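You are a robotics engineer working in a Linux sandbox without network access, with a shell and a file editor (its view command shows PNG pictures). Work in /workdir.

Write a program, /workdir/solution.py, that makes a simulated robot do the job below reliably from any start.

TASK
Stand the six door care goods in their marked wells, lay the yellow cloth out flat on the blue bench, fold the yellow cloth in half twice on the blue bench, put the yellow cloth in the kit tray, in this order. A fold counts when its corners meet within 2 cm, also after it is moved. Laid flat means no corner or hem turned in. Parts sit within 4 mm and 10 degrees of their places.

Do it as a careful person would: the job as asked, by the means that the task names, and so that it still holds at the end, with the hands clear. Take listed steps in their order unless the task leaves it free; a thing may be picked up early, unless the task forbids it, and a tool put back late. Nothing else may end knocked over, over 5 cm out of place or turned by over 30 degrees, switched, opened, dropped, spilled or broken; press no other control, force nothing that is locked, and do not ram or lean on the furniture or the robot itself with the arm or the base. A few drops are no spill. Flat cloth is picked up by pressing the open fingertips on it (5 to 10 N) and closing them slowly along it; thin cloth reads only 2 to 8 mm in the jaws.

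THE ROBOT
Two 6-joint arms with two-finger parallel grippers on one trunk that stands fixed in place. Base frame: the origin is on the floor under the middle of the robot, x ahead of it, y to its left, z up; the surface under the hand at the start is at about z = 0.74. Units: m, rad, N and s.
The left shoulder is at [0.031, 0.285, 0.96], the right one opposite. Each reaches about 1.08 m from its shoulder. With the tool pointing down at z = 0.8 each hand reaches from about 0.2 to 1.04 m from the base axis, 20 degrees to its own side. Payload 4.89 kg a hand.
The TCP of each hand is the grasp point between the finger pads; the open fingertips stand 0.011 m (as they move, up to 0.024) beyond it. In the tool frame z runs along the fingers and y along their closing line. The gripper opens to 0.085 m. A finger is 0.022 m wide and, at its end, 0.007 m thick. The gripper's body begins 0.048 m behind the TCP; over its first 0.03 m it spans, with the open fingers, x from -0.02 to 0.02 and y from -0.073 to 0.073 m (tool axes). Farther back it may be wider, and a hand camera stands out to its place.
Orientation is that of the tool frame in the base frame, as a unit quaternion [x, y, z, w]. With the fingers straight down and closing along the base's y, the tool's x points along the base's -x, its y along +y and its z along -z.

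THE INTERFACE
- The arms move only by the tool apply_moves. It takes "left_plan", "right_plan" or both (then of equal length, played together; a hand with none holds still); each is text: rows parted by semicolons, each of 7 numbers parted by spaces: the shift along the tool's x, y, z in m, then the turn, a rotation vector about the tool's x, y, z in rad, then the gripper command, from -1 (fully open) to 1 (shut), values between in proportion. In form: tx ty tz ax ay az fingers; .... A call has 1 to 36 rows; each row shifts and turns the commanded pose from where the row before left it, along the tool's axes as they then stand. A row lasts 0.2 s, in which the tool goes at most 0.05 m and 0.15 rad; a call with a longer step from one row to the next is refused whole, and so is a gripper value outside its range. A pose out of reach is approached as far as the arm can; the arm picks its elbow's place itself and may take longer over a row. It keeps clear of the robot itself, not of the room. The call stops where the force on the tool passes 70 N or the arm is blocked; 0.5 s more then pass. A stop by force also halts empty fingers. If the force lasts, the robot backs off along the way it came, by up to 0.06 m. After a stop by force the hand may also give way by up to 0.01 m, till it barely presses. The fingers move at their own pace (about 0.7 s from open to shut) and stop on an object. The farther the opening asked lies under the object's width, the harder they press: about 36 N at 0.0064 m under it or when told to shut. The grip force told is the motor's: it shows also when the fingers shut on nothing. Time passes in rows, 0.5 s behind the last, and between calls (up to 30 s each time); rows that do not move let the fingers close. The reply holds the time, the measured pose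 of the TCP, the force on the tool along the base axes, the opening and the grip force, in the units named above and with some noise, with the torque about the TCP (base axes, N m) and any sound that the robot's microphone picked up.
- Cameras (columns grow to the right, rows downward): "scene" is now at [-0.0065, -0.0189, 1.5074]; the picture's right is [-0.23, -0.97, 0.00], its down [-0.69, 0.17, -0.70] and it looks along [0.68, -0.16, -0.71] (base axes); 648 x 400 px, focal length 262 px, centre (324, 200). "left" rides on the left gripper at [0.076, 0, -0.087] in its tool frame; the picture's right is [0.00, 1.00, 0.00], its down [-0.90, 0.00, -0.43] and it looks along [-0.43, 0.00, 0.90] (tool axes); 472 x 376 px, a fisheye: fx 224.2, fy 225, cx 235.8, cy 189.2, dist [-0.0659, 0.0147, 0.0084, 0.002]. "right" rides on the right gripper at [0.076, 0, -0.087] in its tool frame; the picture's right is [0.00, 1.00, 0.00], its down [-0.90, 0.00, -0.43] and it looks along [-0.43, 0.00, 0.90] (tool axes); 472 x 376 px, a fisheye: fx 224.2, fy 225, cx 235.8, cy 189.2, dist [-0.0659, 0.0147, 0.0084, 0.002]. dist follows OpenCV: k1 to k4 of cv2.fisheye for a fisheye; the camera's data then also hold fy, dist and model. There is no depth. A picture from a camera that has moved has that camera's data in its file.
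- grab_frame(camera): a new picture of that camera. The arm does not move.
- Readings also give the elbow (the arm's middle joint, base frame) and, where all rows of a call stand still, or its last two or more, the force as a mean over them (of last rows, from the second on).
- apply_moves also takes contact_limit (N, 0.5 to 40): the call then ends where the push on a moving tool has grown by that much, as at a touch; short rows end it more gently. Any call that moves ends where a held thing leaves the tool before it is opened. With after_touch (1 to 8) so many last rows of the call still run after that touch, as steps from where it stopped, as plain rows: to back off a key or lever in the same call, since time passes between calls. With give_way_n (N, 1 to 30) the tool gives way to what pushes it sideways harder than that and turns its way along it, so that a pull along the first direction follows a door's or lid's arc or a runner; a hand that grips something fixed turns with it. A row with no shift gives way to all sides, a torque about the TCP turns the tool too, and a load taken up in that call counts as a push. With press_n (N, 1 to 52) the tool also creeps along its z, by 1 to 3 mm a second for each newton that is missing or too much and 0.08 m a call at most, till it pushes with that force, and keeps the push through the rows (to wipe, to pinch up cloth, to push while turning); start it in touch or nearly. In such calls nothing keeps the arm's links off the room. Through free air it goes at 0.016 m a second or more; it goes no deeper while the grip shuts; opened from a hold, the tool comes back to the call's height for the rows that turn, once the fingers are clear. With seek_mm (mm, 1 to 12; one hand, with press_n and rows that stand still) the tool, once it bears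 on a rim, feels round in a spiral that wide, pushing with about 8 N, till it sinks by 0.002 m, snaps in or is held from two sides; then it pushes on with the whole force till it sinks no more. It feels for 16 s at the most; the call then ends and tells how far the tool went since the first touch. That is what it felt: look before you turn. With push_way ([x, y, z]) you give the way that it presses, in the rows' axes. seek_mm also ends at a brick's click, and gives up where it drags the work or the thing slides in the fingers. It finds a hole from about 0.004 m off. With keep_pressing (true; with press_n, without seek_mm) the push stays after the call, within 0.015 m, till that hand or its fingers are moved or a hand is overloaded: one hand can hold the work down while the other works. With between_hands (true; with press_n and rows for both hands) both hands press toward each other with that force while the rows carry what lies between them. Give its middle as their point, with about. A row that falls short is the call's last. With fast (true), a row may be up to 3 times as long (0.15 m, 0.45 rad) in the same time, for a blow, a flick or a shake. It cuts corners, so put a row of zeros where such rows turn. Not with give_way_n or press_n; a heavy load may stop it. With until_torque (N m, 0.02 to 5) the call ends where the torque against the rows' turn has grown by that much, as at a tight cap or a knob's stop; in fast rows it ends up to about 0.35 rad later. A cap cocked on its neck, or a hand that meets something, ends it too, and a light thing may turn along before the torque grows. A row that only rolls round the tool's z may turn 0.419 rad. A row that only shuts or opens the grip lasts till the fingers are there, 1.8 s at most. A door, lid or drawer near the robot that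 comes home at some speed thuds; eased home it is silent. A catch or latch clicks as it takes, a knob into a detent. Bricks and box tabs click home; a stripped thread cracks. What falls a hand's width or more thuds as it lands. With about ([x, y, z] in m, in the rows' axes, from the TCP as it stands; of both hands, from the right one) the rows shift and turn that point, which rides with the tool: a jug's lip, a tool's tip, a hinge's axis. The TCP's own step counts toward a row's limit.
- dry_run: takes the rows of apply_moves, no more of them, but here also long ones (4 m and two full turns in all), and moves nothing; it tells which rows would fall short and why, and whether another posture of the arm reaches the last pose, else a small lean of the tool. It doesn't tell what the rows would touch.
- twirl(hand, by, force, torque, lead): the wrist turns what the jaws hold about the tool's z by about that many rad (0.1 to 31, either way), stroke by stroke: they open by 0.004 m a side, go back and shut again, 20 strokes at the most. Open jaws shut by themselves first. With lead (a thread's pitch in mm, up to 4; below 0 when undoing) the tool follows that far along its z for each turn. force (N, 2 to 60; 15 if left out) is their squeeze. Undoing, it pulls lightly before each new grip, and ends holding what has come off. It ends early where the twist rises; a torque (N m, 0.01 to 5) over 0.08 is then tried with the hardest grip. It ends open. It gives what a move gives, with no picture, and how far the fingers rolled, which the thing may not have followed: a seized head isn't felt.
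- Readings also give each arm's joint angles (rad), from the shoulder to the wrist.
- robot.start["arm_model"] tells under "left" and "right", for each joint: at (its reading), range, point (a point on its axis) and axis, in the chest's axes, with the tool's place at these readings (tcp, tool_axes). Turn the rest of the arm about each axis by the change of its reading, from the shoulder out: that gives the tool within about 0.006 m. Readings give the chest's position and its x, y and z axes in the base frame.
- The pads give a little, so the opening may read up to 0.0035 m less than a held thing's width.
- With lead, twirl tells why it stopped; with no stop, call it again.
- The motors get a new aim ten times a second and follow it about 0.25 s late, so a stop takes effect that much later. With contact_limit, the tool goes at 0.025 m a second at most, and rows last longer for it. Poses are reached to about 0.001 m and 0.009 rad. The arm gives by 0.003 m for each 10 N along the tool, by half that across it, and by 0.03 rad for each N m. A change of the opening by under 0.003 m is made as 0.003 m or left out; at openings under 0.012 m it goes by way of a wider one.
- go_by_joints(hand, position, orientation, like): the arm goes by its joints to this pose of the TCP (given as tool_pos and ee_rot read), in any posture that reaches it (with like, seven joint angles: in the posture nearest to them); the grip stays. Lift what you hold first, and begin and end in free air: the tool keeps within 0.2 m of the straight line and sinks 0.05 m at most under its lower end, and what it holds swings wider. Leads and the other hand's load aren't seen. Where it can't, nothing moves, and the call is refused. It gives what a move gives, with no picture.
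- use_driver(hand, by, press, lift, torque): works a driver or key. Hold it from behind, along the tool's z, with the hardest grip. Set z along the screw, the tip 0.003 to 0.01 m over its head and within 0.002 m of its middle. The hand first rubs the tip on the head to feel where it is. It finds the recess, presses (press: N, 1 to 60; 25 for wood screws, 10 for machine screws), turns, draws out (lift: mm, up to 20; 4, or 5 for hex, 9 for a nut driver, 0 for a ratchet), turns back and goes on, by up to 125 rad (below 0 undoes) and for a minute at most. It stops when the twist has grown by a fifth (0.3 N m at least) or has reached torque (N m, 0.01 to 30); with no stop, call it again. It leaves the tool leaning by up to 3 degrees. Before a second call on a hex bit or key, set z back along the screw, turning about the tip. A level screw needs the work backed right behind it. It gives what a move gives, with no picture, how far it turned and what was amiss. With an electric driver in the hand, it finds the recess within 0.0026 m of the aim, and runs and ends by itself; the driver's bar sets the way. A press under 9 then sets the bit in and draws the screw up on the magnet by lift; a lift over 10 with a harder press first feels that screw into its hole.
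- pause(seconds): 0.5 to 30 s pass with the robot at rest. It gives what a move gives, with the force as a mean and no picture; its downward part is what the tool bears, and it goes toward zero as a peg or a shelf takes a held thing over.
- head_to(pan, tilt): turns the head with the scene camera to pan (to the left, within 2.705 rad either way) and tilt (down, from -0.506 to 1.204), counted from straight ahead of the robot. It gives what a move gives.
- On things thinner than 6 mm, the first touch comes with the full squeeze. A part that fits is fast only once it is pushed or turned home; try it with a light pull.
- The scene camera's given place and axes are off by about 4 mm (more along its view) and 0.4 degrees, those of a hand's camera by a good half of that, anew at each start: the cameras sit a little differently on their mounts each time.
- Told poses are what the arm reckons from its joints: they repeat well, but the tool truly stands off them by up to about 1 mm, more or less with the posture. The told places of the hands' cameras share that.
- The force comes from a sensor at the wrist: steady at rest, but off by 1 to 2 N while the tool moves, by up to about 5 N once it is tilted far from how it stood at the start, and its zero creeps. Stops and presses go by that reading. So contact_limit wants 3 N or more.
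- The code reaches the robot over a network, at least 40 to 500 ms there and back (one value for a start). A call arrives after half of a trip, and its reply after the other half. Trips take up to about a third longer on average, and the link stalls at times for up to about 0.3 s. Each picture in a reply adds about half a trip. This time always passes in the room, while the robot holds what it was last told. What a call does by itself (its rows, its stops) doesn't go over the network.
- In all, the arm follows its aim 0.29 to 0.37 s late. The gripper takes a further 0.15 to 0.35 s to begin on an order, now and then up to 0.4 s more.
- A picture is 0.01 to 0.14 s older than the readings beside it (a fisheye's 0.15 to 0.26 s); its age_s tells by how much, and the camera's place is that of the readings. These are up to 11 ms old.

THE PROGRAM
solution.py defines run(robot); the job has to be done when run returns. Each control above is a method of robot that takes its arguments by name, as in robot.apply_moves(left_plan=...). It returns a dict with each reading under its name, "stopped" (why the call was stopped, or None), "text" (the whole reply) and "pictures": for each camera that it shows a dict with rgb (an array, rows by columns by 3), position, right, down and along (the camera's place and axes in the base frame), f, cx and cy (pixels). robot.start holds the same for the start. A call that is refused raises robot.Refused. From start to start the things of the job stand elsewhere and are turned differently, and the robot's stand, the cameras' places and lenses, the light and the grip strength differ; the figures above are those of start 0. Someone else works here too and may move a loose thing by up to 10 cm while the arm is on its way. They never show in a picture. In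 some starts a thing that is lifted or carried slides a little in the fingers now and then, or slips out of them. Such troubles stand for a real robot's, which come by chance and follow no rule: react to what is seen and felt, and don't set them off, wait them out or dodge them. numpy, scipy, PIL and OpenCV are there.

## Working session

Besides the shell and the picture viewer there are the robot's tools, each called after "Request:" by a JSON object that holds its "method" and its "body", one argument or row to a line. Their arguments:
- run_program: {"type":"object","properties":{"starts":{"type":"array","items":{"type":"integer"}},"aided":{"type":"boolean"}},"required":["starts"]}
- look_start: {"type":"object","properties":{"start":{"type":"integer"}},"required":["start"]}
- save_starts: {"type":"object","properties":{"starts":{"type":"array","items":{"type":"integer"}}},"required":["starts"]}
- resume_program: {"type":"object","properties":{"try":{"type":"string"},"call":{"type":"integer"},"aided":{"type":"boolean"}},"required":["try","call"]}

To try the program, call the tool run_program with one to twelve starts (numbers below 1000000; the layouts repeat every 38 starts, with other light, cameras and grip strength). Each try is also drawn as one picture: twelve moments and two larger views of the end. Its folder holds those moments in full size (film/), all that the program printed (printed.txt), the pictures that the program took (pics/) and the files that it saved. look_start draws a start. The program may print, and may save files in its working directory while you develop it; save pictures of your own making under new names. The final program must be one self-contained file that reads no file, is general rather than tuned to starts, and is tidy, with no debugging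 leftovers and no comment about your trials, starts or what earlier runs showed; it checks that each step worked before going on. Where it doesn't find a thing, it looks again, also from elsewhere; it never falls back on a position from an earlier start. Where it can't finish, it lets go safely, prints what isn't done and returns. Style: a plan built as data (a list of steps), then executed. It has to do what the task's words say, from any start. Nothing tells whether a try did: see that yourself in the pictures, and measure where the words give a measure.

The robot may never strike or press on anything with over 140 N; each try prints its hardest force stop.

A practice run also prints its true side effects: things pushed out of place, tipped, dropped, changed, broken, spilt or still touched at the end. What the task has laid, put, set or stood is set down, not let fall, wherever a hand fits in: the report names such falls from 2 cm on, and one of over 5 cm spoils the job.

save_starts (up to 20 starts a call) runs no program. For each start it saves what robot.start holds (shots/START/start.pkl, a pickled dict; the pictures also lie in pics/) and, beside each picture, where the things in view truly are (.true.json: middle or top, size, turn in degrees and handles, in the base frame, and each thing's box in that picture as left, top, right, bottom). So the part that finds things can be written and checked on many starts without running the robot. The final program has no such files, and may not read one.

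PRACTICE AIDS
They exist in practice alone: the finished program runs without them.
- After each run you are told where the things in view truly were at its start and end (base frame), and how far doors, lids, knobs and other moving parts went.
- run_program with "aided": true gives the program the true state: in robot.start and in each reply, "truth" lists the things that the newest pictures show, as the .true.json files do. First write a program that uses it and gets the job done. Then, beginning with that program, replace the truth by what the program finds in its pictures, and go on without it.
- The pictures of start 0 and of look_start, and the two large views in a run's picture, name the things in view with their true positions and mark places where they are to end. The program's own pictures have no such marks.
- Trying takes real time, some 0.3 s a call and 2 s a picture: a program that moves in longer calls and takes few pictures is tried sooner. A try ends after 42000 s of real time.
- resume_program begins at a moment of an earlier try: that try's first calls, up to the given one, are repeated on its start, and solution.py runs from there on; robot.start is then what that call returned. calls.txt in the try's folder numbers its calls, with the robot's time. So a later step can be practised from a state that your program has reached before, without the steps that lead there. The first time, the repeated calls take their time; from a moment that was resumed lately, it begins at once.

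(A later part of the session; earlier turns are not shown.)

```bash
cd /workdir; cat > summ.py <<'E'
import json,pickle,glob,numpy as np
for s in range(16,38):
    T={}
    for c in ['scene','right','left']:
        for t in json.load(open(f'shots/{s}/pics/000_{c}.true.json'))['things']:
            k=t['name']+('_top' if 'top' in t else '')
            T[k]=t
    b=T.get('blue bench_top'); tr=T.get('kit tray_top'); cl=T.get('yellow cloth')
    print(s,'B',b and (b['top'],b['yaw']),'T',tr and (tr['top'],tr['yaw']),'C',cl['centre'][:2],cl['top_z'],cl['lies_open'], ' '.join(f"{k.split()[0]} {t['centre'][0]:.2f},{t['centre'][1]:.2f}" for k,t in T.items() if 'wax' in k or 'oil' in k))
    if s%7==0: print(T.get('care kit leaflet'))
E
python3 summ.py; grep -h -o '{"name": "care kit leaflet"[^}]*}' shots/*/pics/000_scene.true.json | cut -c1-170 | head -8; python3 -c "
import cv2,numpy as np
ims=[cv2.imread(f'shots/{s}/pics/000_right.png') for s in range(20)]
cv2.imwrite('pics/m1.png',np.vstack([np.hstack(ims[i*4:i*4+4]) for i in range(5)]))
"
```

```text
16 B None T ([0.762, -0.33, 0.746], -90.0) C [0.788, -0.059] 0.801 0.28 white 0.66,0.34 beige 0.71,0.25 red 0.84,0.19 brown 0.78,0.34 door 0.78,0.11 green 0.80,0.29
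17 B ([0.84, -0.08, 0.74], -90.0) T ([0.762, -0.33, 0.746], -90.0) C [0.87, -0.065] 0.788 0.28 white 0.79,0.20 beige 0.63,0.38 red 0.75,0.19 brown 0.73,0.36 door 0.79,0.28 green 0.70,0.05
18 B ([0.84, 0.02, 0.74], -90.0) T ([0.762, -0.23, 0.746], -90.0) C [0.794, 0.05] 0.795 0.29 white 0.70,0.33 beige 0.74,0.46 red 0.68,0.54 brown 0.82,0.47 door 0.72,0.18 green 0.67,0.42
19 B ([0.84, -0.08, 0.74], -90.0) T ([0.762, -0.33, 0.746], -90.0) C [0.859, -0.047] 0.798 0.29 white 0.80,0.11 beige 0.65,0.37 red 0.83,0.36 brown 0.70,0.35 door 0.78,0.43 green 0.73,0.21
20 B ([0.84, -0.08, 0.74], -90.0) T ([0.762, -0.33, 0.746], -90.0) C [0.864, -0.058] 0.783 0.29 white 0.74,0.34 beige 0.63,0.33 red 0.68,0.36 brown 0.82,0.38 door 0.80,0.08 green 0.72,0.10
21 B ([0.84, -0.08, 0.74], -90.0) T ([0.762, -0.33, 0.746], -90.0) C [0.898, -0.076] 0.794 0.32 white 0.80,0.25 beige 0.76,0.30 red 0.71,0.14 brown 0.82,0.40 door 0.66,0.23 green 0.83,0.32
None
22 B ([0.84, -0.08, 0.74], -90.0) T ([0.762, -0.33, 0.746], -90.0) C [0.86, -0.025] 0.788 0.29 white 0.65,0.04 beige 0.69,0.42 red 0.76,0.09 brown 0.70,0.18 door 0.80,0.29 green 0.71,0.26
23 B ([0.84, 0.02, 0.74], -90.0) T ([0.762, -0.23, 0.746], -90.0) C [0.798, 0.031] 0.791 0.3 white 0.84,0.30 beige 0.69,0.30 red 0.69,0.52 brown 0.76,0.57 door 0.83,0.23 green 0.69,0.40
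24 B ([0.84, -0.08, 0.74], -90.0) T ([0.762, -0.33, 0.746], -90.0) C [0.874, -0.09] 0.791 0.27 white 0.65,0.32 beige 0.77,0.38 red 0.81,0.41 brown 0.77,0.34 door 0.67,0.22 green 0.65,0.07
25 B ([0.84, -0.08, 0.74], -90.0) T ([0.762, -0.33, 0.746], -90.0) C [0.849, -0.08] 0.787 0.28 white 0.70,0.46 beige 0.86,0.15 red 0.80,0.10 brown 0.80,0.15 door 0.65,0.25 green 0.69,0.33
26 B ([0.84, -0.08, 0.74], -90.0) T ([0.762, -0.33, 0.746], -90.0) C [0.83, -0.054] 0.804 0.25 white 0.71,0.13 beige 0.65,0.18 red 0.71,0.32 brown 0.69,0.45 door 0.81,0.30 green 0.66,0.38
27 B ([0.84, -0.08, 0.74], -90.0) T ([0.762, -0.33, 0.746], -90.0) C [0.847, -0.071] 0.792 0.3 white 0.81,0.25 beige 0.67,0.29 red 0.66,0.15 brown 0.74,0.45 door 0.82,0.18 green 0.73,0.15
28 B ([0.84, -0.03, 0.74], -90.0) T ([0.762, -0.28, 0.746], -90.0) C [0.886, -0.021] 0.787 0.27 white 0.73,0.29 beige 0.70,0.20 red 0.78,0.22 brown 0.84,0.47 door 0.78,0.36 green 0.77,0.16
{'name': 'care kit leaflet', 'centre': [0.979, 0.349, 0.873], 'size': [0.42, 0.193, 0.265], 'yaw': -91.0, 'tilt': 0, 'foot_top_z': [0.74, 1.005], 'box': [134, 240, 336, 343]}
29 B ([0.84, -0.08, 0.74], -90.0) T ([0.762, -0.33, 0.746], -90.0) C [0.908, -0.026] 0.787 0.29 white 0.84,0.14 beige 0.71,0.34 red 0.63,0.18 brown 0.82,0.18 door 0.76,0.34 green 0.74,0.45
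30 B ([0.84, -0.08, 0.74], -90.0) T ([0.762, -0.33, 0.746], -90.0) C [0.853, -0.015] 0.79 0.3 white 0.65,0.29 beige 0.72,0.24 red 0.85,0.13 brown 0.73,0.33 door 0.81,0.35 green 0.75,0.17
31 B ([0.84, -0.08, 0.74], -90.0) T ([0.762, -0.33, 0.746], -90.0) C [0.811, -0.044] 0.79 0.3 white 0.76,0.45 beige 0.78,0.41 red 0.72,0.20 brown 0.85,0.27 door 0.72,0.34 green 0.76,0.14
32 B ([0.84, -0.08, 0.74], -90.0) T ([0.762, -0.33, 0.746], -90.0) C [0.828, -0.05] 0.789 0.3 white 0.79,0.11 beige 0.71,0.17 red 0.81,0.21 brown 0.77,0.38 door 0.71,0.37 green 0.69,0.31
33 B ([0.84, -0.08, 0.74], -90.0) T ([0.762, -0.33, 0.746], -90.0) C [0.831, -0.056] 0.787 0.29 white 0.73,0.45 beige 0.82,0.37 red 0.82,0.12 brown 0.79,0.47 door 0.67,0.32 green 0.74,0.21
34 B ([0.84, -0.08, 0.74], -90.0) T ([0.762, -0.33, 0.746], -90.0) C [0.838, -0.032] 0.802 0.27 white 0.85,0.20 beige 0.78,0.28 red 0.78,0.35 brown 0.83,0.41 door 0.79,0.48 green 0.70,0.23
35 B ([0.84, -0.08, 0.74], -90.0) T ([0.762, -0.33, 0.746], -90.0) C [0.864, -0.074] 0.799 0.28 white 0.71,0.47 beige 0.78,0.20 red 0.82,0.07 brown 0.73,0.12 door 0.76,0.30 green 0.64,0.42
None
36 B ([0.84, -0.08, 0.74], -90.0) T ([0.762, -0.33, 0.746], -90.0) C [0.875, -0.027] 0.786 0.29 white 0.72,0.39 beige 0.66,0.41 red 0.84,0.34 brown 0.70,0.23 door 0.79,0.44 green 0.77,0.33
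37 B ([0.84, -0.08, 0.74], -90.0) T ([0.762, -0.33, 0.746], -90.0) C [0.795, -0.054] 0.798 0.28 white 0.75,0.41 beige 0.79,0.30 red 0.66,0.28 brown 0.70,0.46 door 0.75,0.14 green 0.69,0.23
{"name": "care kit leaflet", "centre": [0.987, 0.3, 0.873], "size": [0.42, 0.193, 0.265], "yaw": -90.0, "tilt": 0, "foot_top_z": [0.74, 1.005], "box": [188, 120, 288, 196
{"name": "care kit leaflet", "centre": [0.987, 0.3, 0.873], "size": [0.42, 0.193, 0.265], "yaw": -90.0, "tilt": 0, "foot_top_z": [0.74, 1.005], "box": [188, 119, 285, 193
{"name": "care kit leaflet", "centre": [0.987, 0.3, 0.873], "size": [0.42, 0.193, 0.265], "yaw": -90.0, "tilt": 0, "foot_top_z": [0.74, 1.005], "box": [189, 115, 294, 193
{"name": "care kit leaflet", "centre": [0.987, 0.3, 0.873], "size": [0.42, 0.193, 0.265], "yaw": -90.0, "tilt": 0, "foot_top_z": [0.74, 1.005], "box": [139, 102, 272, 196
{"name": "care kit leaflet", "centre": [0.989, 0.392, 0.873], "size": [0.42, 0.193, 0.265], "yaw": -89.0, "tilt": 0, "foot_top_z": [0.74, 1.005], "box": [189, 120, 293, 1
{"name": "care kit leaflet", "centre": [0.972, 0.386, 0.873], "size": [0.42, 0.193, 0.265], "yaw": -90.0, "tilt": 0, "foot_top_z": [0.74, 1.005], "box": [178, 122, 287, 1
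{"name": "care kit leaflet", "centre": [0.985, 0.299, 0.873], "size": [0.42, 0.193, 0.265], "yaw": -91.0, "tilt": 0, "foot_top_z": [0.74, 1.005], "box": [126, 95, 268, 19
{"name": "care kit leaflet", "centre": [0.979, 0.349, 0.873], "size": [0.42, 0.193, 0.265], "yaw": -91.0, "tilt": 0, "foot_top_z": [0.74, 1.005], "box": [180, 120, 293, 2
```

View /workdir/pics/m1.png

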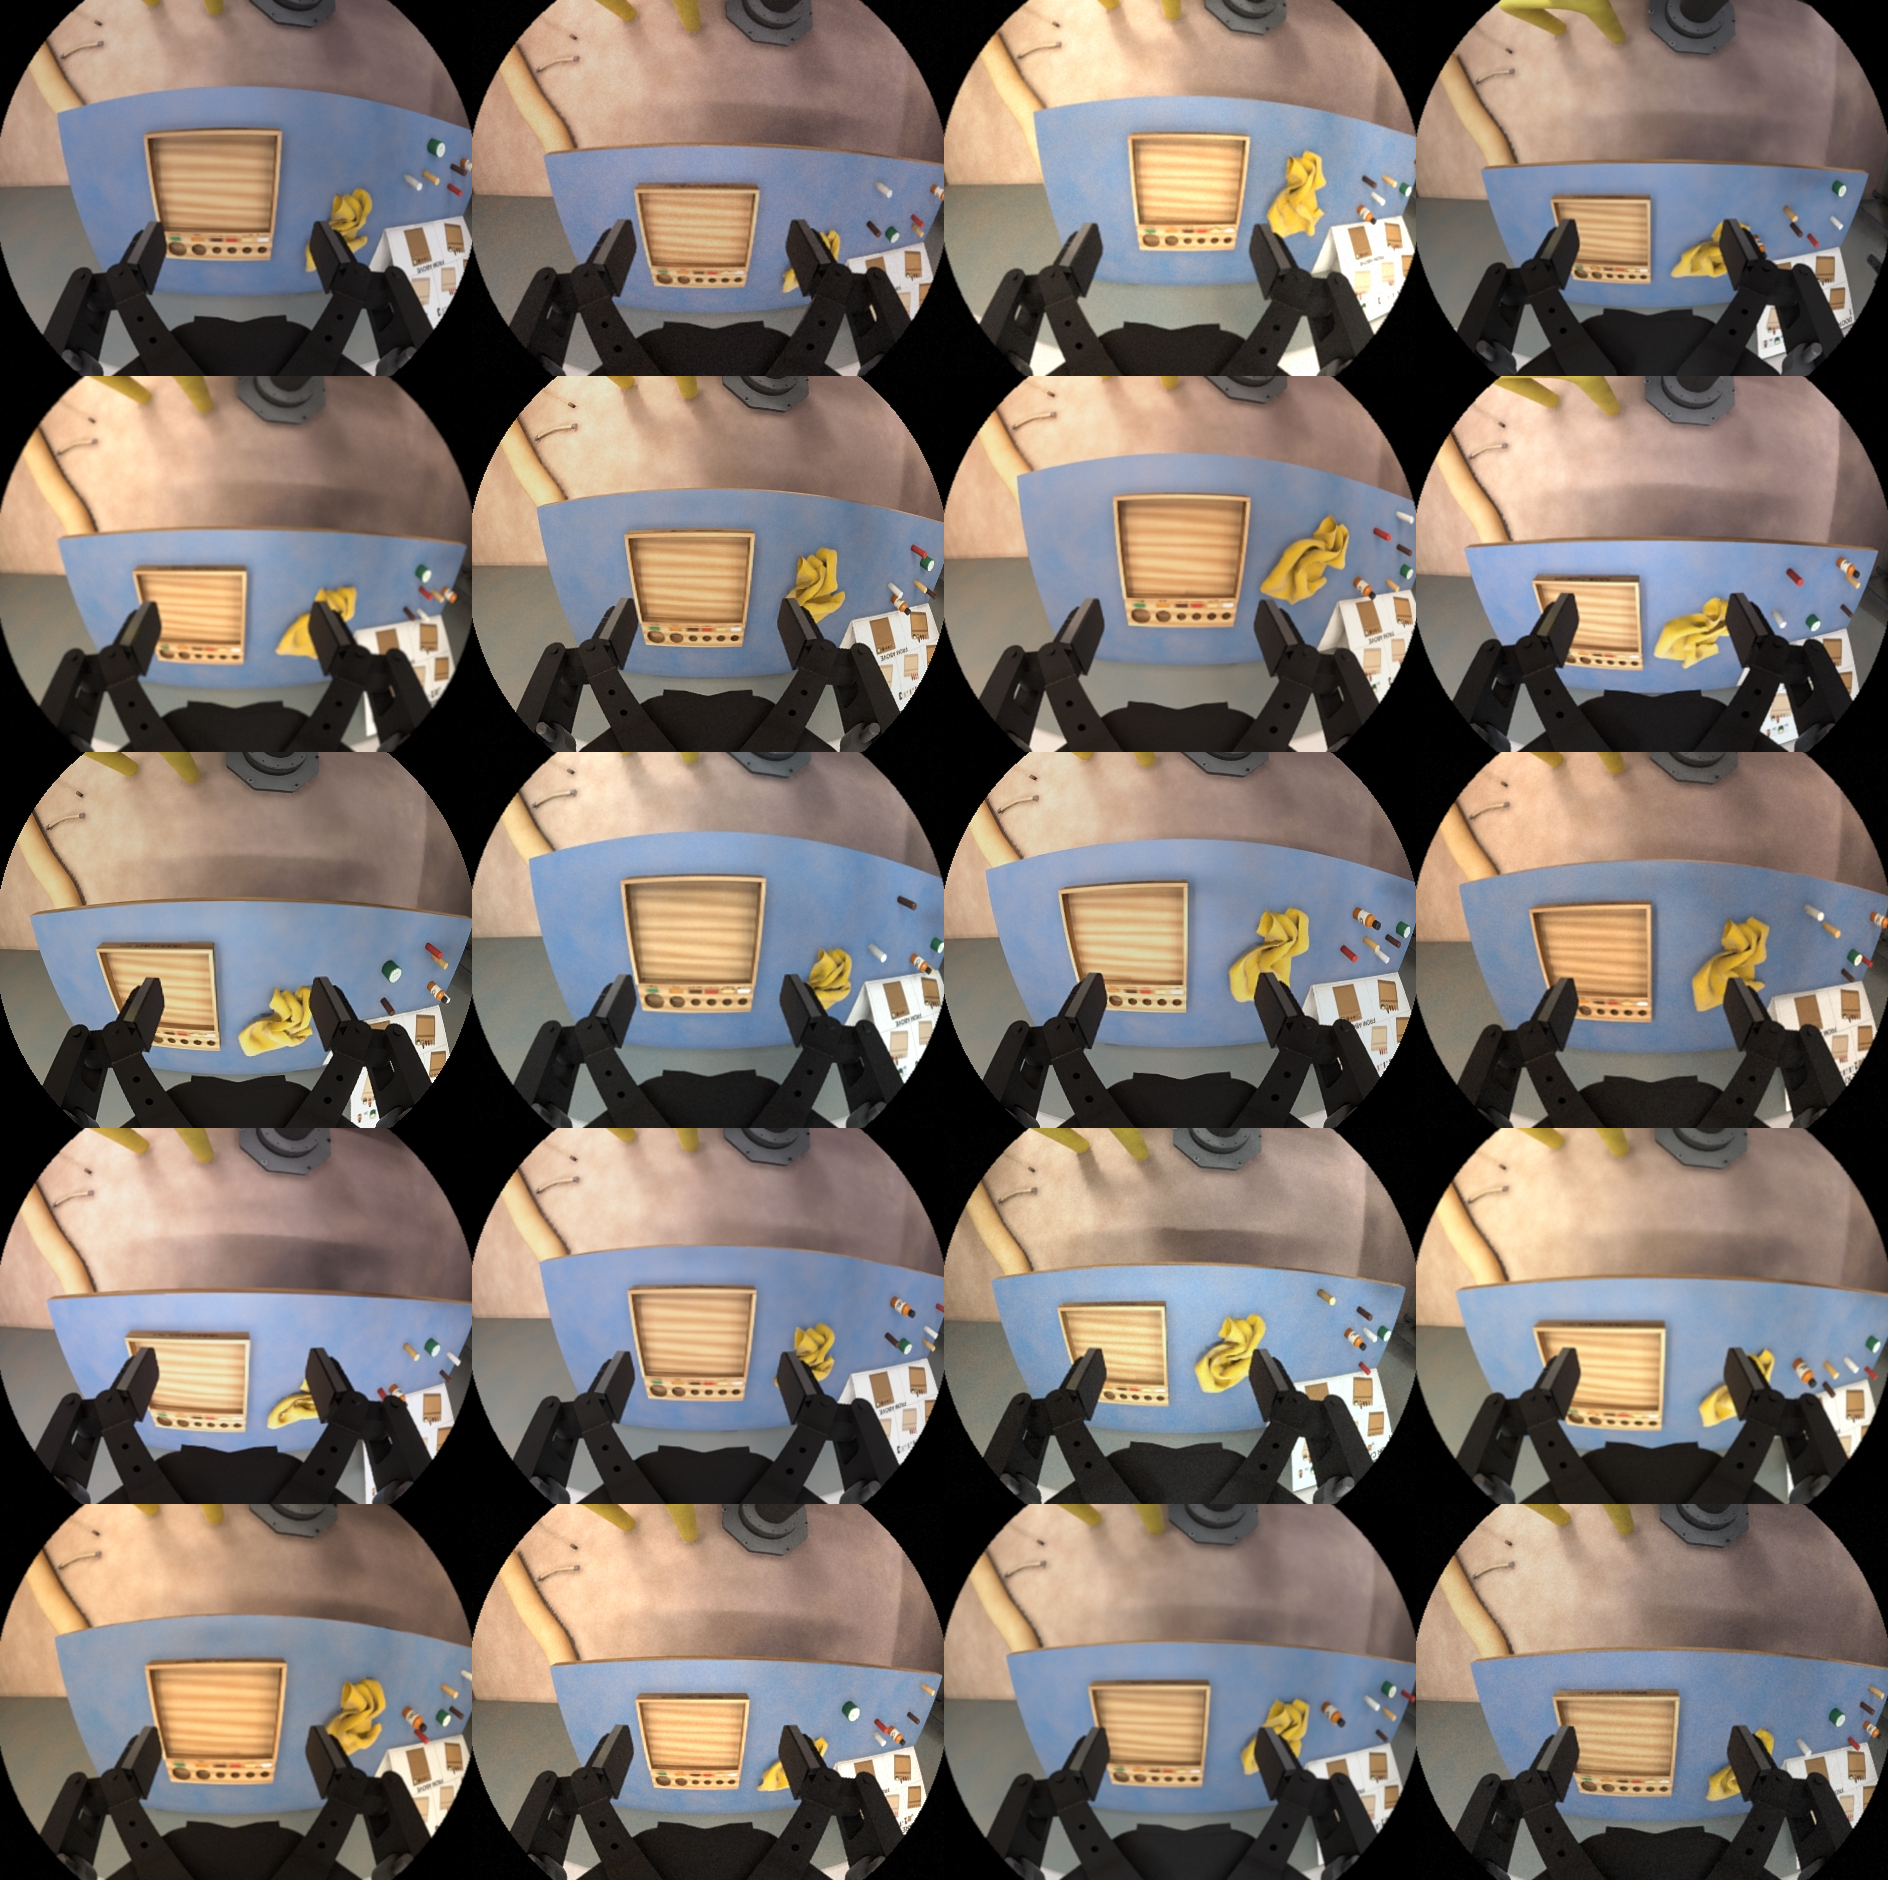

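```bash
cd /workdir; cat > solution.py <<'E'
import numpy as np, pickle, time
from scipy.spatial.transform import Rotation as Rot

def down(yaw=0.0, lean=(0,0,0)):
    base = np.diag([-1.,1.,-1.])
    return Rot.from_rotvec(lean).as_matrix() @ Rot.from_euler('z',yaw).as_matrix() @ base

def run(robot):
    st = {'r': robot.start}
    log=[]
    def pose(h):
        r=st['r']; return np.array(r[h+'_tool_pos']), Rot.from_quat(r[h+'_ee_rot']).as_matrix()
    def rows(h,p1,R1,g,n=None):
        p0,R0=pose(h)
        rv=Rot.from_matrix(R0.T@R1).as_rotvec()
        n=n or max(1,int(np.ceil(max(np.linalg.norm(p1-p0)/0.045,np.linalg.norm(rv)/0.14))))
        out=[]
        for i in range(n):
            Ri=R0@Rot.from_rotvec(rv*i/n).as_matrix()
            out.append(' '.join(f'{v:.6f}' for v in [*(Ri.T@(p1-p0)/n),*(rv/n),g]))
        return ';'.join(out)
    def go(h,p,R,g=-1,**k):
        t=time.time()
        r=robot.apply_moves(**{h+'_plan':rows(h,np.array(p),R,g)},**k); st['r']=r
        print('go',h,p,'->',r[h+'_tool_pos'],r['stopped'],list(r['pictures']),round(time.time()-t,1),r['t'])
        return r
    def pic(c,name):
        t=time.time()
        r=robot.grab_frame(camera=c); print('pic',list(r),time.time()-t)
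        pickle.dump(r,open(name+'.pkl','wb'))
    print([a for a in dir(robot) if not a.startswith('_')])
    r=go('left',[0.70,0.30,0.98],down(0,(0,-1.0,0)))
    print(r['text']); print(r.keys())
    pic('left','leaflet')
    r=robot.dry_run(left_plan=rows('left',np.array([0.9,-0.24,0.82]),down(),-1,1)); print(r)
    go('left',[0.75,0.30,1.0],down(0))
    pic('left','goods')
    go('right',[0.90,-0.33,0.87],down(0))
    pic('right','wells')
    go('right',[0.85,-0.33,0.87],down(0,(0,-0.3,0)))
    pic('right','wells2')
    go('right',[0.85,-0.10,0.95],down(0,(0,0,0)))
    pic('right','cloth')
    r=robot.head_to(pan=0.0,tilt=0.75); print(r['text'], list(r['pictures']))
    pic('scene','scene')
    print(robot.start['truth'])
E
```

```text
(no output)
```

Request:
{"method": "run_program", "body": {
  "starts": [0],
  "aided": true
}}

```text
start 0: the program ran to its end; ended at 15 s after 13 calls; force stops 0; side effects: none; picture: runs/003_start0/film.png
truly, at the start (base frame, m): white wax stick middle [0.744, 0.108, 0.767], turned 76.0 degrees; beige wax stick middle [0.73, 0.176, 0.767], turned 12.0 degrees; red wax stick middle [0.764, 0.327, 0.767], turned 148.0 degrees; brown wax stick middle [0.705, 0.312, 0.767], turned -165.0 degrees; door oil bottle middle [0.688, 0.37, 0.78], turned -162.0 degrees; green wax tin middle [0.659, 0.184, 0.757], turned -47.0 degrees; yellow cloth middle [0.873, -0.061, 0.756], its own corners [[0.787, -0.009, 0.742], [0.779, -0.093, 0.75], [0.965, -0.078, 0.741], [0.93, 0.036, 0.741]], 27% lying open; blue bench top [0.84, -0.08, 0.74], turned -90.0 degrees; kit tray top [0.762, -0.33, 0.746], turned -90.0 degrees; kit tray middle [0.795, -0.33, 0.755], turned -90.0 degrees
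truly, at the end (base frame, m): white wax stick middle [0.744, 0.108, 0.767], turned 76.0 degrees; beige wax stick middle [0.73, 0.176, 0.767], turned 12.0 degrees; red wax stick middle [0.764, 0.327, 0.767], turned 148.0 degrees; brown wax stick middle [0.705, 0.312, 0.767], turned -165.0 degrees; door oil bottle middle [0.688, 0.37, 0.78], turned -162.0 degrees; green wax tin middle [0.659, 0.184, 0.757], turned -47.0 degrees; yellow cloth middle [0.873, -0.061, 0.756], its own corners [[0.787, -0.009, 0.742], [0.779, -0.093, 0.75], [0.965, -0.078, 0.741], [0.93, 0.036, 0.741]], 27% lying open; blue bench top [0.84, -0.08, 0.74], turned -90.0 degrees; kit tray top [0.762, -0.33, 0.746], turned -90.0 degrees; care kit leaflet middle [0.976, 0.297, 0.873], turned -89.0 degrees; kit tray middle [0.795, -0.33, 0.755], turned -90.0 degrees
 'truth', 'pictures'] 1.147329568862915
go right [0.85, -0.1, 0.95] -> [0.8502, -0.1004, 0.9492] None [] 5.7 12.6
pic ['stopped', 'text', 'taken', 'truth', 'pictures'] 1.2148878574371338
t: 14.2
left_tool_pos: [0.7508, 0.2996, 1.0003]
left_ee_rot: [0.0, 1.0, 0.003, 0.002]
left_force: [-0.1, 0.0, 0.2]
left_wrist_torque: [0.01, -0.02, 0.0]
left_grip_width: 0.0851
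left_grasp_force: 0.0
left_joint angles: [-0.017, 0.506, 0.0, 1.297, 1.806, 1.576, -0.017]
left_elbow: [0.266, 0.417, 1.3321]
right_tool_pos: [0.8503, -0.1006, 0.9492]
right_ee_rot: [-0.002, 1.0, -0.004, 0.0]
right_force: [-0.5, 0.0, -0.3]
right_wrist_torque: [0.0, -0.06, -0.01]
right_grip_width: 0.0851
right_grasp_force: 0.0
right_joint angles: [0.229, 0.97, 0.0, 0.623, 1.592, 1.578, 0.225]
right_elbow: [0.4, -0.3338, 1.2001]
chest position: [0.0001, -0.0, 0.96]
chest axes: [[1.0, 0.0, 0.0], [0.0, 1.0, 0.0], [0.0, 0.0, 1.0]]
head pan, tilt: [-0.002, 0.75] []
pic ['stopped', 'text', 'taken', 'truth', 'pictures'] 0.8017935752868652
[{'name': 'white wax stick', 'centre': [0.744, 0.108, 0.767], 'size': [0.018, 0.018, 0.055], 'yaw': 76.0, 'tilt': 0, 'foot_top_z': [0.74, 0.795]}, {'name': 'beige wax stick', 'centre': [0.73, 0.176, 0.767], 'size': [0.018, 0.018, 0.055], 'yaw': 12.0, 'tilt': 0, 'foot_top_z': [0.74, 0.795]}, {'name': 'red wax stick', 'centre': [0.764, 0.327, 0.767], 'size': [0.018, 0.018, 0.055], 'yaw': 148.0, 'tilt': 0, 'foot_top_z': [0.74, 0.795]}, {'name': 'brown wax stick', 'centre': [0.705, 0.312, 0.767], 'size': [0.018, 0.018, 0.055], 'yaw': -165.0, 'tilt': 0, 'foot_top_z': [0.74, 0.795]}, {'name': 'door oil bottle', 'centre': [0.688, 0.37, 0.78], 'size': [0.03, 0.03, 0.081], 'yaw': -162.0, 'tilt': 0, 'foot_top_z': [0.74, 0.821]}, {'name': 'green wax tin', 'centre': [0.659, 0.184, 0.757], 'size': [0.04, 0.04, 0.035], 'yaw': -47.0, 'tilt': 0, 'foot_top_z': [0.74, 0.775]}, {'name': 'yellow cloth', 'centre': [0.873, -0.061, 0.756], 'corners': [[0.779, -0.093, 0.75], [0.987, -0.122, 0.751], [0.93, 0.036, 0.741], [0.775, -0.018, 0.756]], 'top_z': 0.799, 'own_corners': [[0.787, -0.009, 0.742], [0.779, -0.093, 0.75], [0.965, -0.078, 0.741], [0.93, 0.036, 0.741]],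 'lies_open': 0.27}, {'name': 'blue bench', 'top': [0.84, -0.08, 0.74], 'size': [1.18, 0.48], 'yaw': -90.0}, {'name': 'kit tray', 'top': [0.762, -0.33, 0.746], 'size': [0.212, 0.19], 'yaw': -90.0}, {'name': 'kit tray', 'centre': [0.795, -0.33, 0.755], 'size': [0.226, 0.27, 0.03], 'yaw': -90.0, 'tilt': 0, 'foot_top_z': [0.74, 0.77]}]
```

```bash
cd /workdir; ls -R runs/003_start0; cat runs/003_start0/printed.txt | cut -c1-900 | head -60; cat runs/003_start0/calls.txt | cut -c1-200
```

```text
runs/003_start0:
calls.txt
cloth.pkl
film
film.png
goods.pkl
leaflet.pkl
pics
printed.txt
scene.pkl
solution.py
wells.pkl
wells2.pkl

runs/003_start0/film:
00_0s.png
01_0s.png
02_5s.png
03_5s.png
04_5s.png
05_13s.png
06_13s.png
07_14s.png
08_14s.png
09_14s.png
10_15s.png
11_15s.png

runs/003_start0/pics:
000_left.json
000_left.png
000_right.json
000_right.png
000_scene.json
000_scene.png
002_left.json
002_left.png
006_left.json
006_left.png
008_right.json
008_right.png
010_right.json
010_right.png
013_right.json
013_right.png
015_scene.json
015_scene.png
['Refused', 'start']
go left [0.7, 0.3, 0.98] -> [0.699, 0.3005, 0.98] None [] 4.4 2.3
t: 2.3
left_tool_pos: [0.699, 0.3005, 0.98]
left_ee_rot: [-0.001, 0.878, -0.001, 0.479]
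left_force: [-0.9, 1.4, -0.5]
left_wrist_torque: [-0.05, -0.12, -0.14]
left_grip_width: 0.0851
left_grasp_force: 0.1
left_joint angles: [-0.035, 0.387, 0.0, 2.168, 3.552, 1.541, -0.016]
left_elbow: [0.2199, 0.418, 1.354]
right_tool_pos: [0.6736, -0.2885, 1.024]
right_ee_rot: [0.0, 1.0, 0.0, 0.0]
right_force: [-0.6, 0.0, 0.2]
right_wrist_torque: [-0.01, -0.09, -0.01]
right_grip_width: 0.0851
right_grasp_force: 0.1
right_joint angles: [-0.003, 0.319, 0.0, 1.503, 1.822, 1.571, -0.003]
right_elbow: [0.1928, -0.4138, 1.3641]
left joints allow a turn about the tool's z of: [2.967, -2.967]
chest position: [0.0, -0.0, 0.96]
chest axes: [[1.0, 0.0, 0.0001], [0.0, 1.0, 0.0], [-0.0001, 0.0, 1.0]]
head pan, tilt: [-0.234, 0.796]
dict_keys(['stopped', 'text', 't', 'left_tool_pos', 'left_ee_rot', 'left_force', 'left_wrist_torque', 'left_grip_width', 'left_grasp_force', 'left_joint angles', 'left_elbow', 'right_tool_pos', 'right_ee_rot', 'right_force', 'right_wrist_torque', 'right_grip_width', 'right_grasp_force', 'right_joint angles', 'right_elbow', "left joints allow a turn about the tool's z of", 'chest position', 'chest axes', 'head pan, tilt', 'truth', 'pictures'])
pic ['stopped', 'text', 'taken', 'truth', 'pictures'] 1.305314302444458
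{'stopped': None, 'text': 'left hand would fall short: row 1 (row 1: joint 3 at its end (1 is at the shoulder); short by 0.133 m and 0.227 rad; no clear posture reaches the last pose from here)', 'left hand would fall short': 'row 1 (row 1: joint 3 at its end (1 is at the shoulder); short by 0.133 m and 0.227 rad; no clear posture reaches the last pose from here)', 'truth': [{'name': 'white wax stick', 'centre': [0.744, 0.108, 0.767], 'size': [0.018, 0.018, 0.055], 'yaw': 76.0, 'tilt': 0, 'foot_top_z': [0.74, 0.795]}, {'name': 'beige wax stick', 'centre': [0.73, 0.176, 0.767], 'size': [0.018, 0.018, 0.055], 'yaw': 12.0, 'tilt': 0, 'foot_top_z': [0.74, 0.795]}, {'name': 'red wax stick', 'centre': [0.764, 0.327, 0.767], 'size': [0.018, 0.018, 0.055], 'yaw': 148.0, 'tilt': 0, 'foot_top_z': [0.74, 0.795]}, {'name': 'brown wax stick', 'centre': [0.705, 0.312, 0.767], 'size': [0.018, 0.018, 0.
go left [0.75, 0.3, 1.0] -> [0.7511, 0.2992, 1.0008] None [] 4.2 5.2
pic ['stopped', 'text', 'taken', 'truth', 'pictures'] 1.3980426788330078
go right [0.9, -0.33, 0.87] -> [0.9001, -0.329, 0.8699] None [] 4.1 7.7
pic ['stopped', 'text', 'taken', 'truth', 'pictures'] 1.2024283409118652
go right [0.85, -0.33, 0.87] -> [0.8496, -0.3308, 0.87] None [] 3.5 9.4
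pic ['stopped', 'text', 'taken', 'truth', 'pictures'] 1.147329568862915
go right [0.85, -0.1, 0.95] -> [0.8502, -0.1004, 0.9492] None [] 5.7 12.6
pic ['stopped', 'text', 'taken', 'truth', 'pictures'] 1.2148878574371338
t: 14.2
left_tool_pos: [0.7508, 0.2996, 1.0003]
left_ee_rot: [0.0, 1.0, 0.003, 0.002]
left_force: [-0.1, 0.0, 0.2]
left_wrist_torque: [0.01, -0.02, 0.0]
left_grip_width: 0.0851
left_grasp_force: 0.0
left_joint angles: [-0.017, 0.506, 0.0, 1.297, 1.806, 1.576, -0.017]
left_elbow: [0.266, 0.417, 1.3321]
right_tool_pos: [0.8503, -0.1006, 0.9492]
right_ee_rot: [-0.002, 1.0, -0.004, 0.0]
right_force: [-0.5, 0.0, -0.3]
right_wrist_torque: [0.0, -0.06, -0.01]
right_grip_width: 0.0851
right_grasp_force: 0.0
right_joint angles: [0.229, 0.97, 0.0, 0.623, 1.592, 1.578, 0.225]
right_elbow: [0.4, -0.3338, 1.2001]
chest position: [0.0001, -0.0, 0.96]
chest axes: [[1.0, 0.0, 0.0], [0.0, 1.0, 0.0], [0.0, 0.0, 1.0]]
head pan, tilt: [-0.002, 0.75] []
pic ['stopped', 'text', 'taken', 'truth', 'pictures'] 0.8017935752868652
[{'name': 'white wax stick', 'centre': [0.744, 0.108, 0.767], 'size': [0.018, 0.018, 0.055], 'yaw': 76.0, 'tilt': 0, 'foot_top_z': [0.74, 0.795]}, {'name': 'beige wax stick', 'centre': [0.73, 0.176, 0.767], 'size': [0.018, 0.018, 0.055], 'yaw': 12.0, 'tilt': 0, 'foot_top_z': [0.74, 0.795]}, {'name': 'red wax stick', 'centre': [0.764, 0.327, 0.767], 'size': [0.018, 0.018, 0.055], 'yaw': 148.0, 'tilt': 0, 'foot_top_z': [0.74, 0.795]}, {'name': 'brown wax stick', 'centre': [0.705, 0.312, 0.767], 'size': [0.018, 0.018, 0.055], 'yaw': -165.0, 'tilt': 0, 'foot_top_z': [0.74, 0.795]}, {'name': 'door oil bottle', 'centre': [0.688, 0.37, 0.78], 'size': [0.03, 0.03, 0.081], 'yaw': -162.0, 'tilt': 0, 'foot_top_z': [0.74, 0.821]}, {'name': 'green wax tin', 'centre': [0.659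, 0.184, 0.757], 'size': [0.04, 0.04, 0.035], 'yaw': -47.0, 'tilt': 0, 'foot_top_z': [0.74, 0.775]}, {'name': 'yellow cloth', 'ce
1 2.3 s apply_moves
2 2.5 s grab_frame
3 2.8 s dry_run
4 5.2 s apply_moves
5 5.4 s grab_frame
6 7.7 s apply_moves
7 7.9 s grab_frame
8 9.4 s apply_moves
9 9.6 s grab_frame
10 12.6 s apply_moves
11 12.8 s grab_frame
12 14.2 s head_to
13 14.4 s grab_frame
```

```bash
cd /workdir; python3 -c "
import cv2,numpy as np
d='runs/003_start0/pics/'
ims=[cv2.resize(cv2.imread(d+n+'.png'),None,fx=2,fy=2,interpolation=cv2.INTER_CUBIC) for n in ['002_left','006_left','008_right','013_right']]
cv2.imwrite('pics/m1.png',np.vstack([np.hstack(ims[i*2:i*2+2]) for i in range(2)]))
"
```

```text
(no output)
```

View /workdir/pics/m1.png

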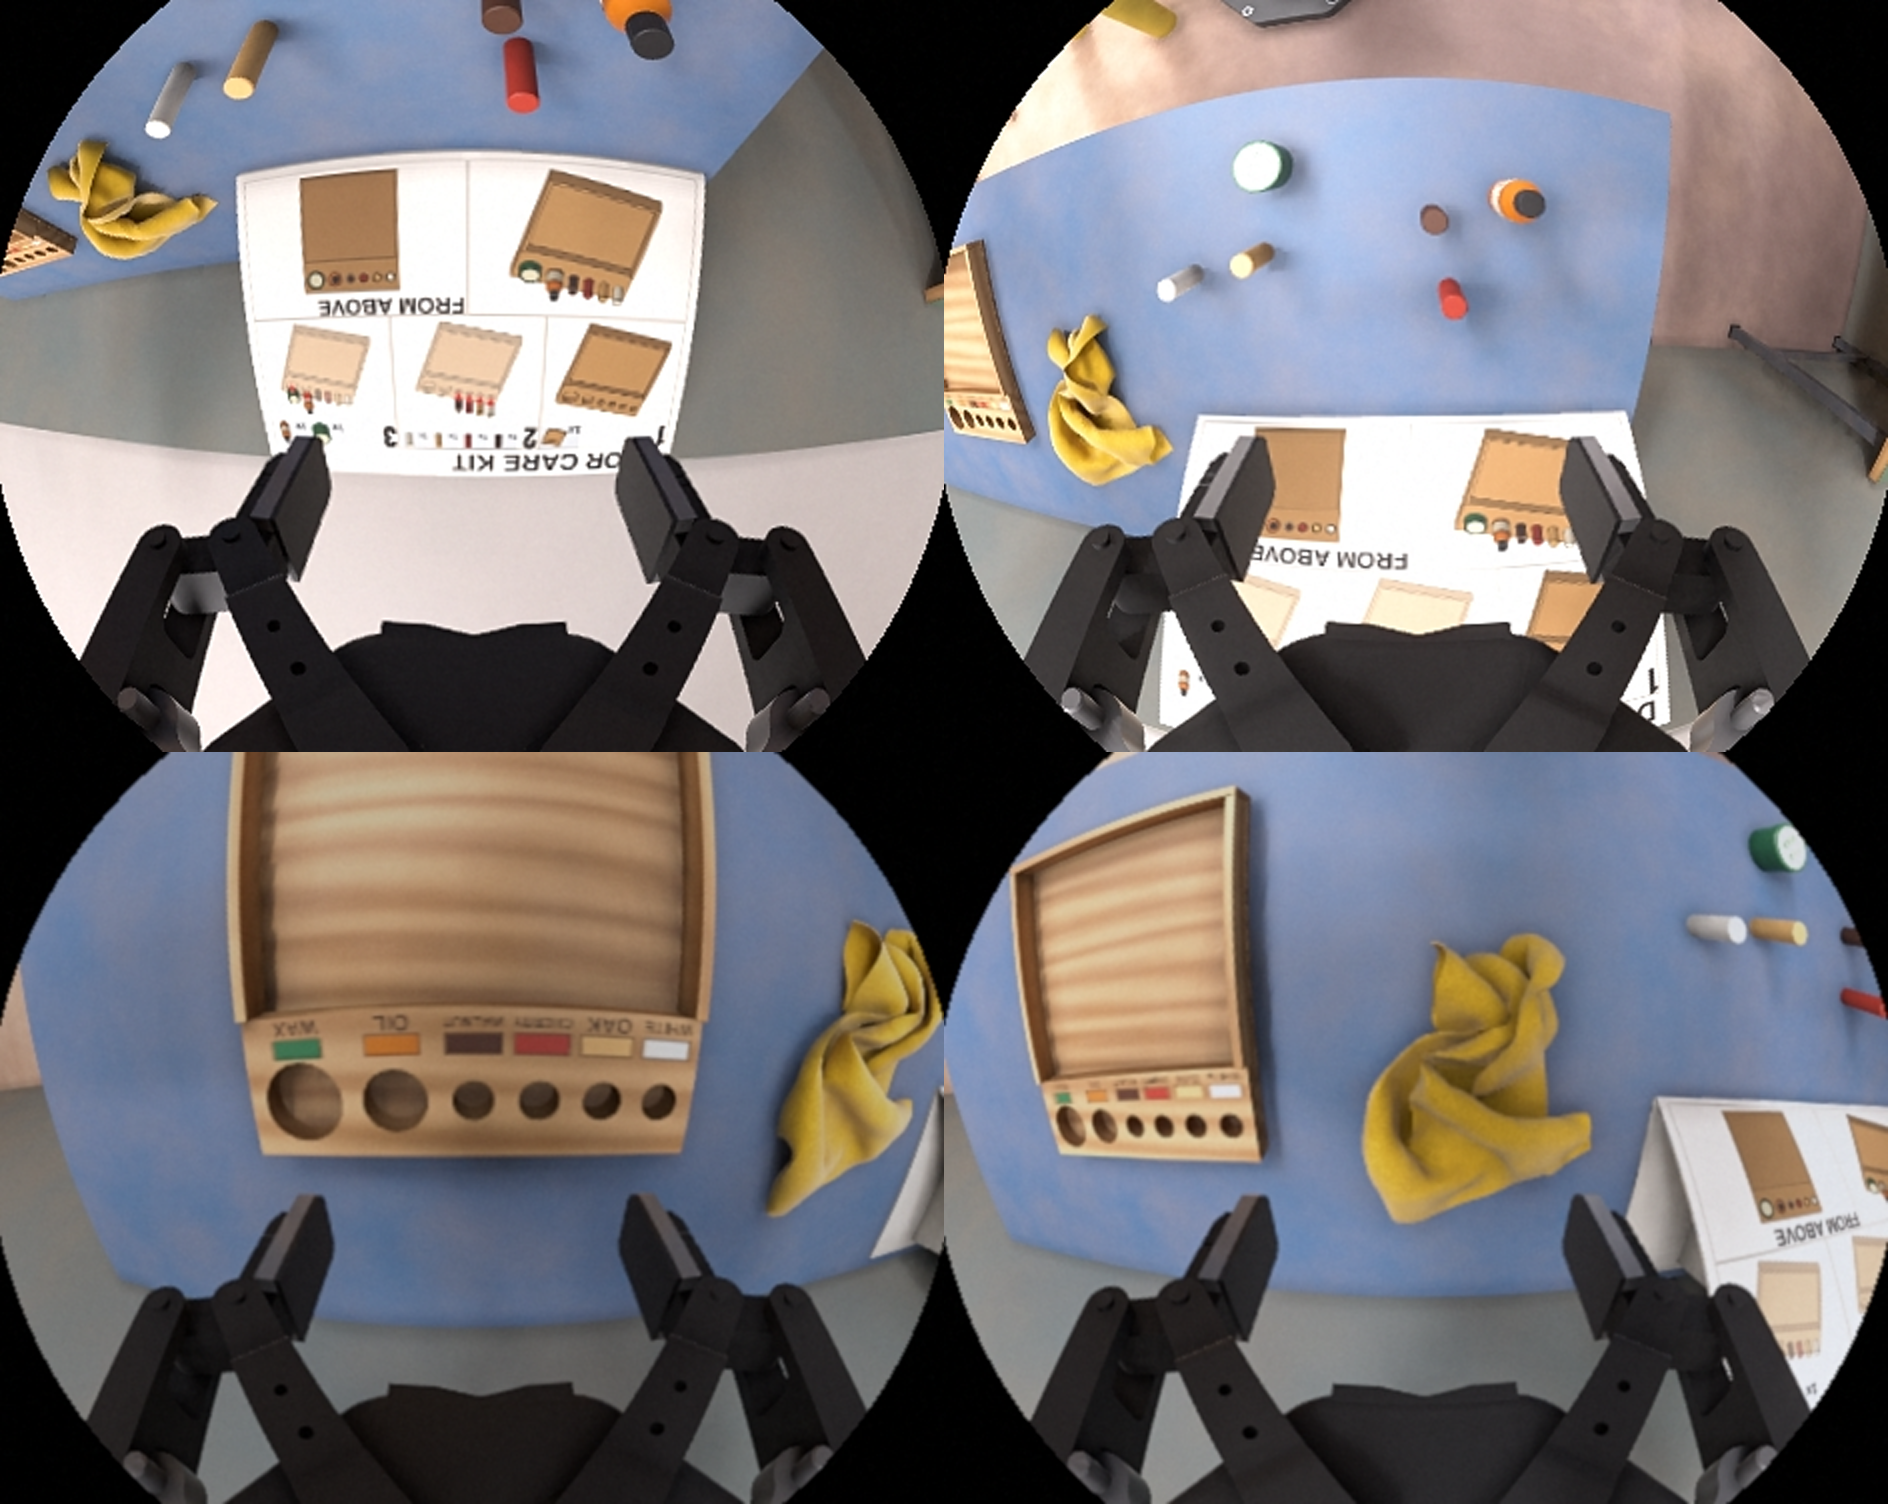

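```bash
cd /workdir; mkdir -p dev; cat > dev/vis.py <<'E'
import numpy as np, cv2, json
def load(path):
    p=json.load(open(path+'.json'))
    for k in ['position','right','down','along','dist']:
        if k in p: p[k]=np.array(p[k],float)
    p['rgb']=cv2.imread(path+'.png')[:,:,::-1].copy()
    return p
def project(pic,P):
    d=np.asarray(P,float)-pic['position']
    x,y,z=d@pic['right'],d@pic['down'],d@pic['along']
    if 'dist' in pic:
        r=np.hypot(x,y)+1e-12; th=np.arctan2(r,z); k=pic['dist']; t2=th*th
        s=th*(1+t2*(k[0]+t2*(k[1]+t2*(k[2]+t2*k[3]))))/r
        return np.stack([pic['cx']+pic['f']*x*s,pic['cy']+pic['fy']*y*s],-1)
    return np.stack([pic['cx']+pic['f']*x/z,pic['cy']+pic['f']*y/z],-1)
def ortho(pic,x0,x1,y0,y1,z,res):
    xs=np.arange(x1,x0,-res); ys=np.arange(y1,y0,-res)
    X,Y=np.meshgrid(xs,ys,indexing='ij')
    uv=project(pic,np.stack([X,Y,np.full_like(X,z)],-1)).astype(np.float32)
    return cv2.remap(pic['rgb'],uv[...,0],uv[...,1],cv2.INTER_CUBIC)
def save(name,im): cv2.imwrite(name,np.ascontiguousarray(im[:,:,::-1]) if im.ndim==3 else im)
E
python3 -c "
import sys; sys.path.insert(0,'dev')
from vis import *
d='runs/003_start0/pics/'
ims=[]
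for n in ['008_right','010_right','013_right']:
  for z in [0.762,0.77]:
    im=ortho(load(d+n),0.84,0.94,-0.455,-0.205,z,0.00025)
    for y in np.arange(-0.45,-0.205,0.01): c=int((-0.205-y)/0.00025); im[:12,c]=255
    for x in np.arange(0.84,0.94,0.01): c=min(int((0.94-x)/0.00025),im.shape[0]-1); im[c,:12]=255
    ims.append(im)
save('pics/m1.png',np.vstack([np.hstack(ims[i*2:i*2+2]) for i in range(3)]))
"
```

```text
(no output)
```

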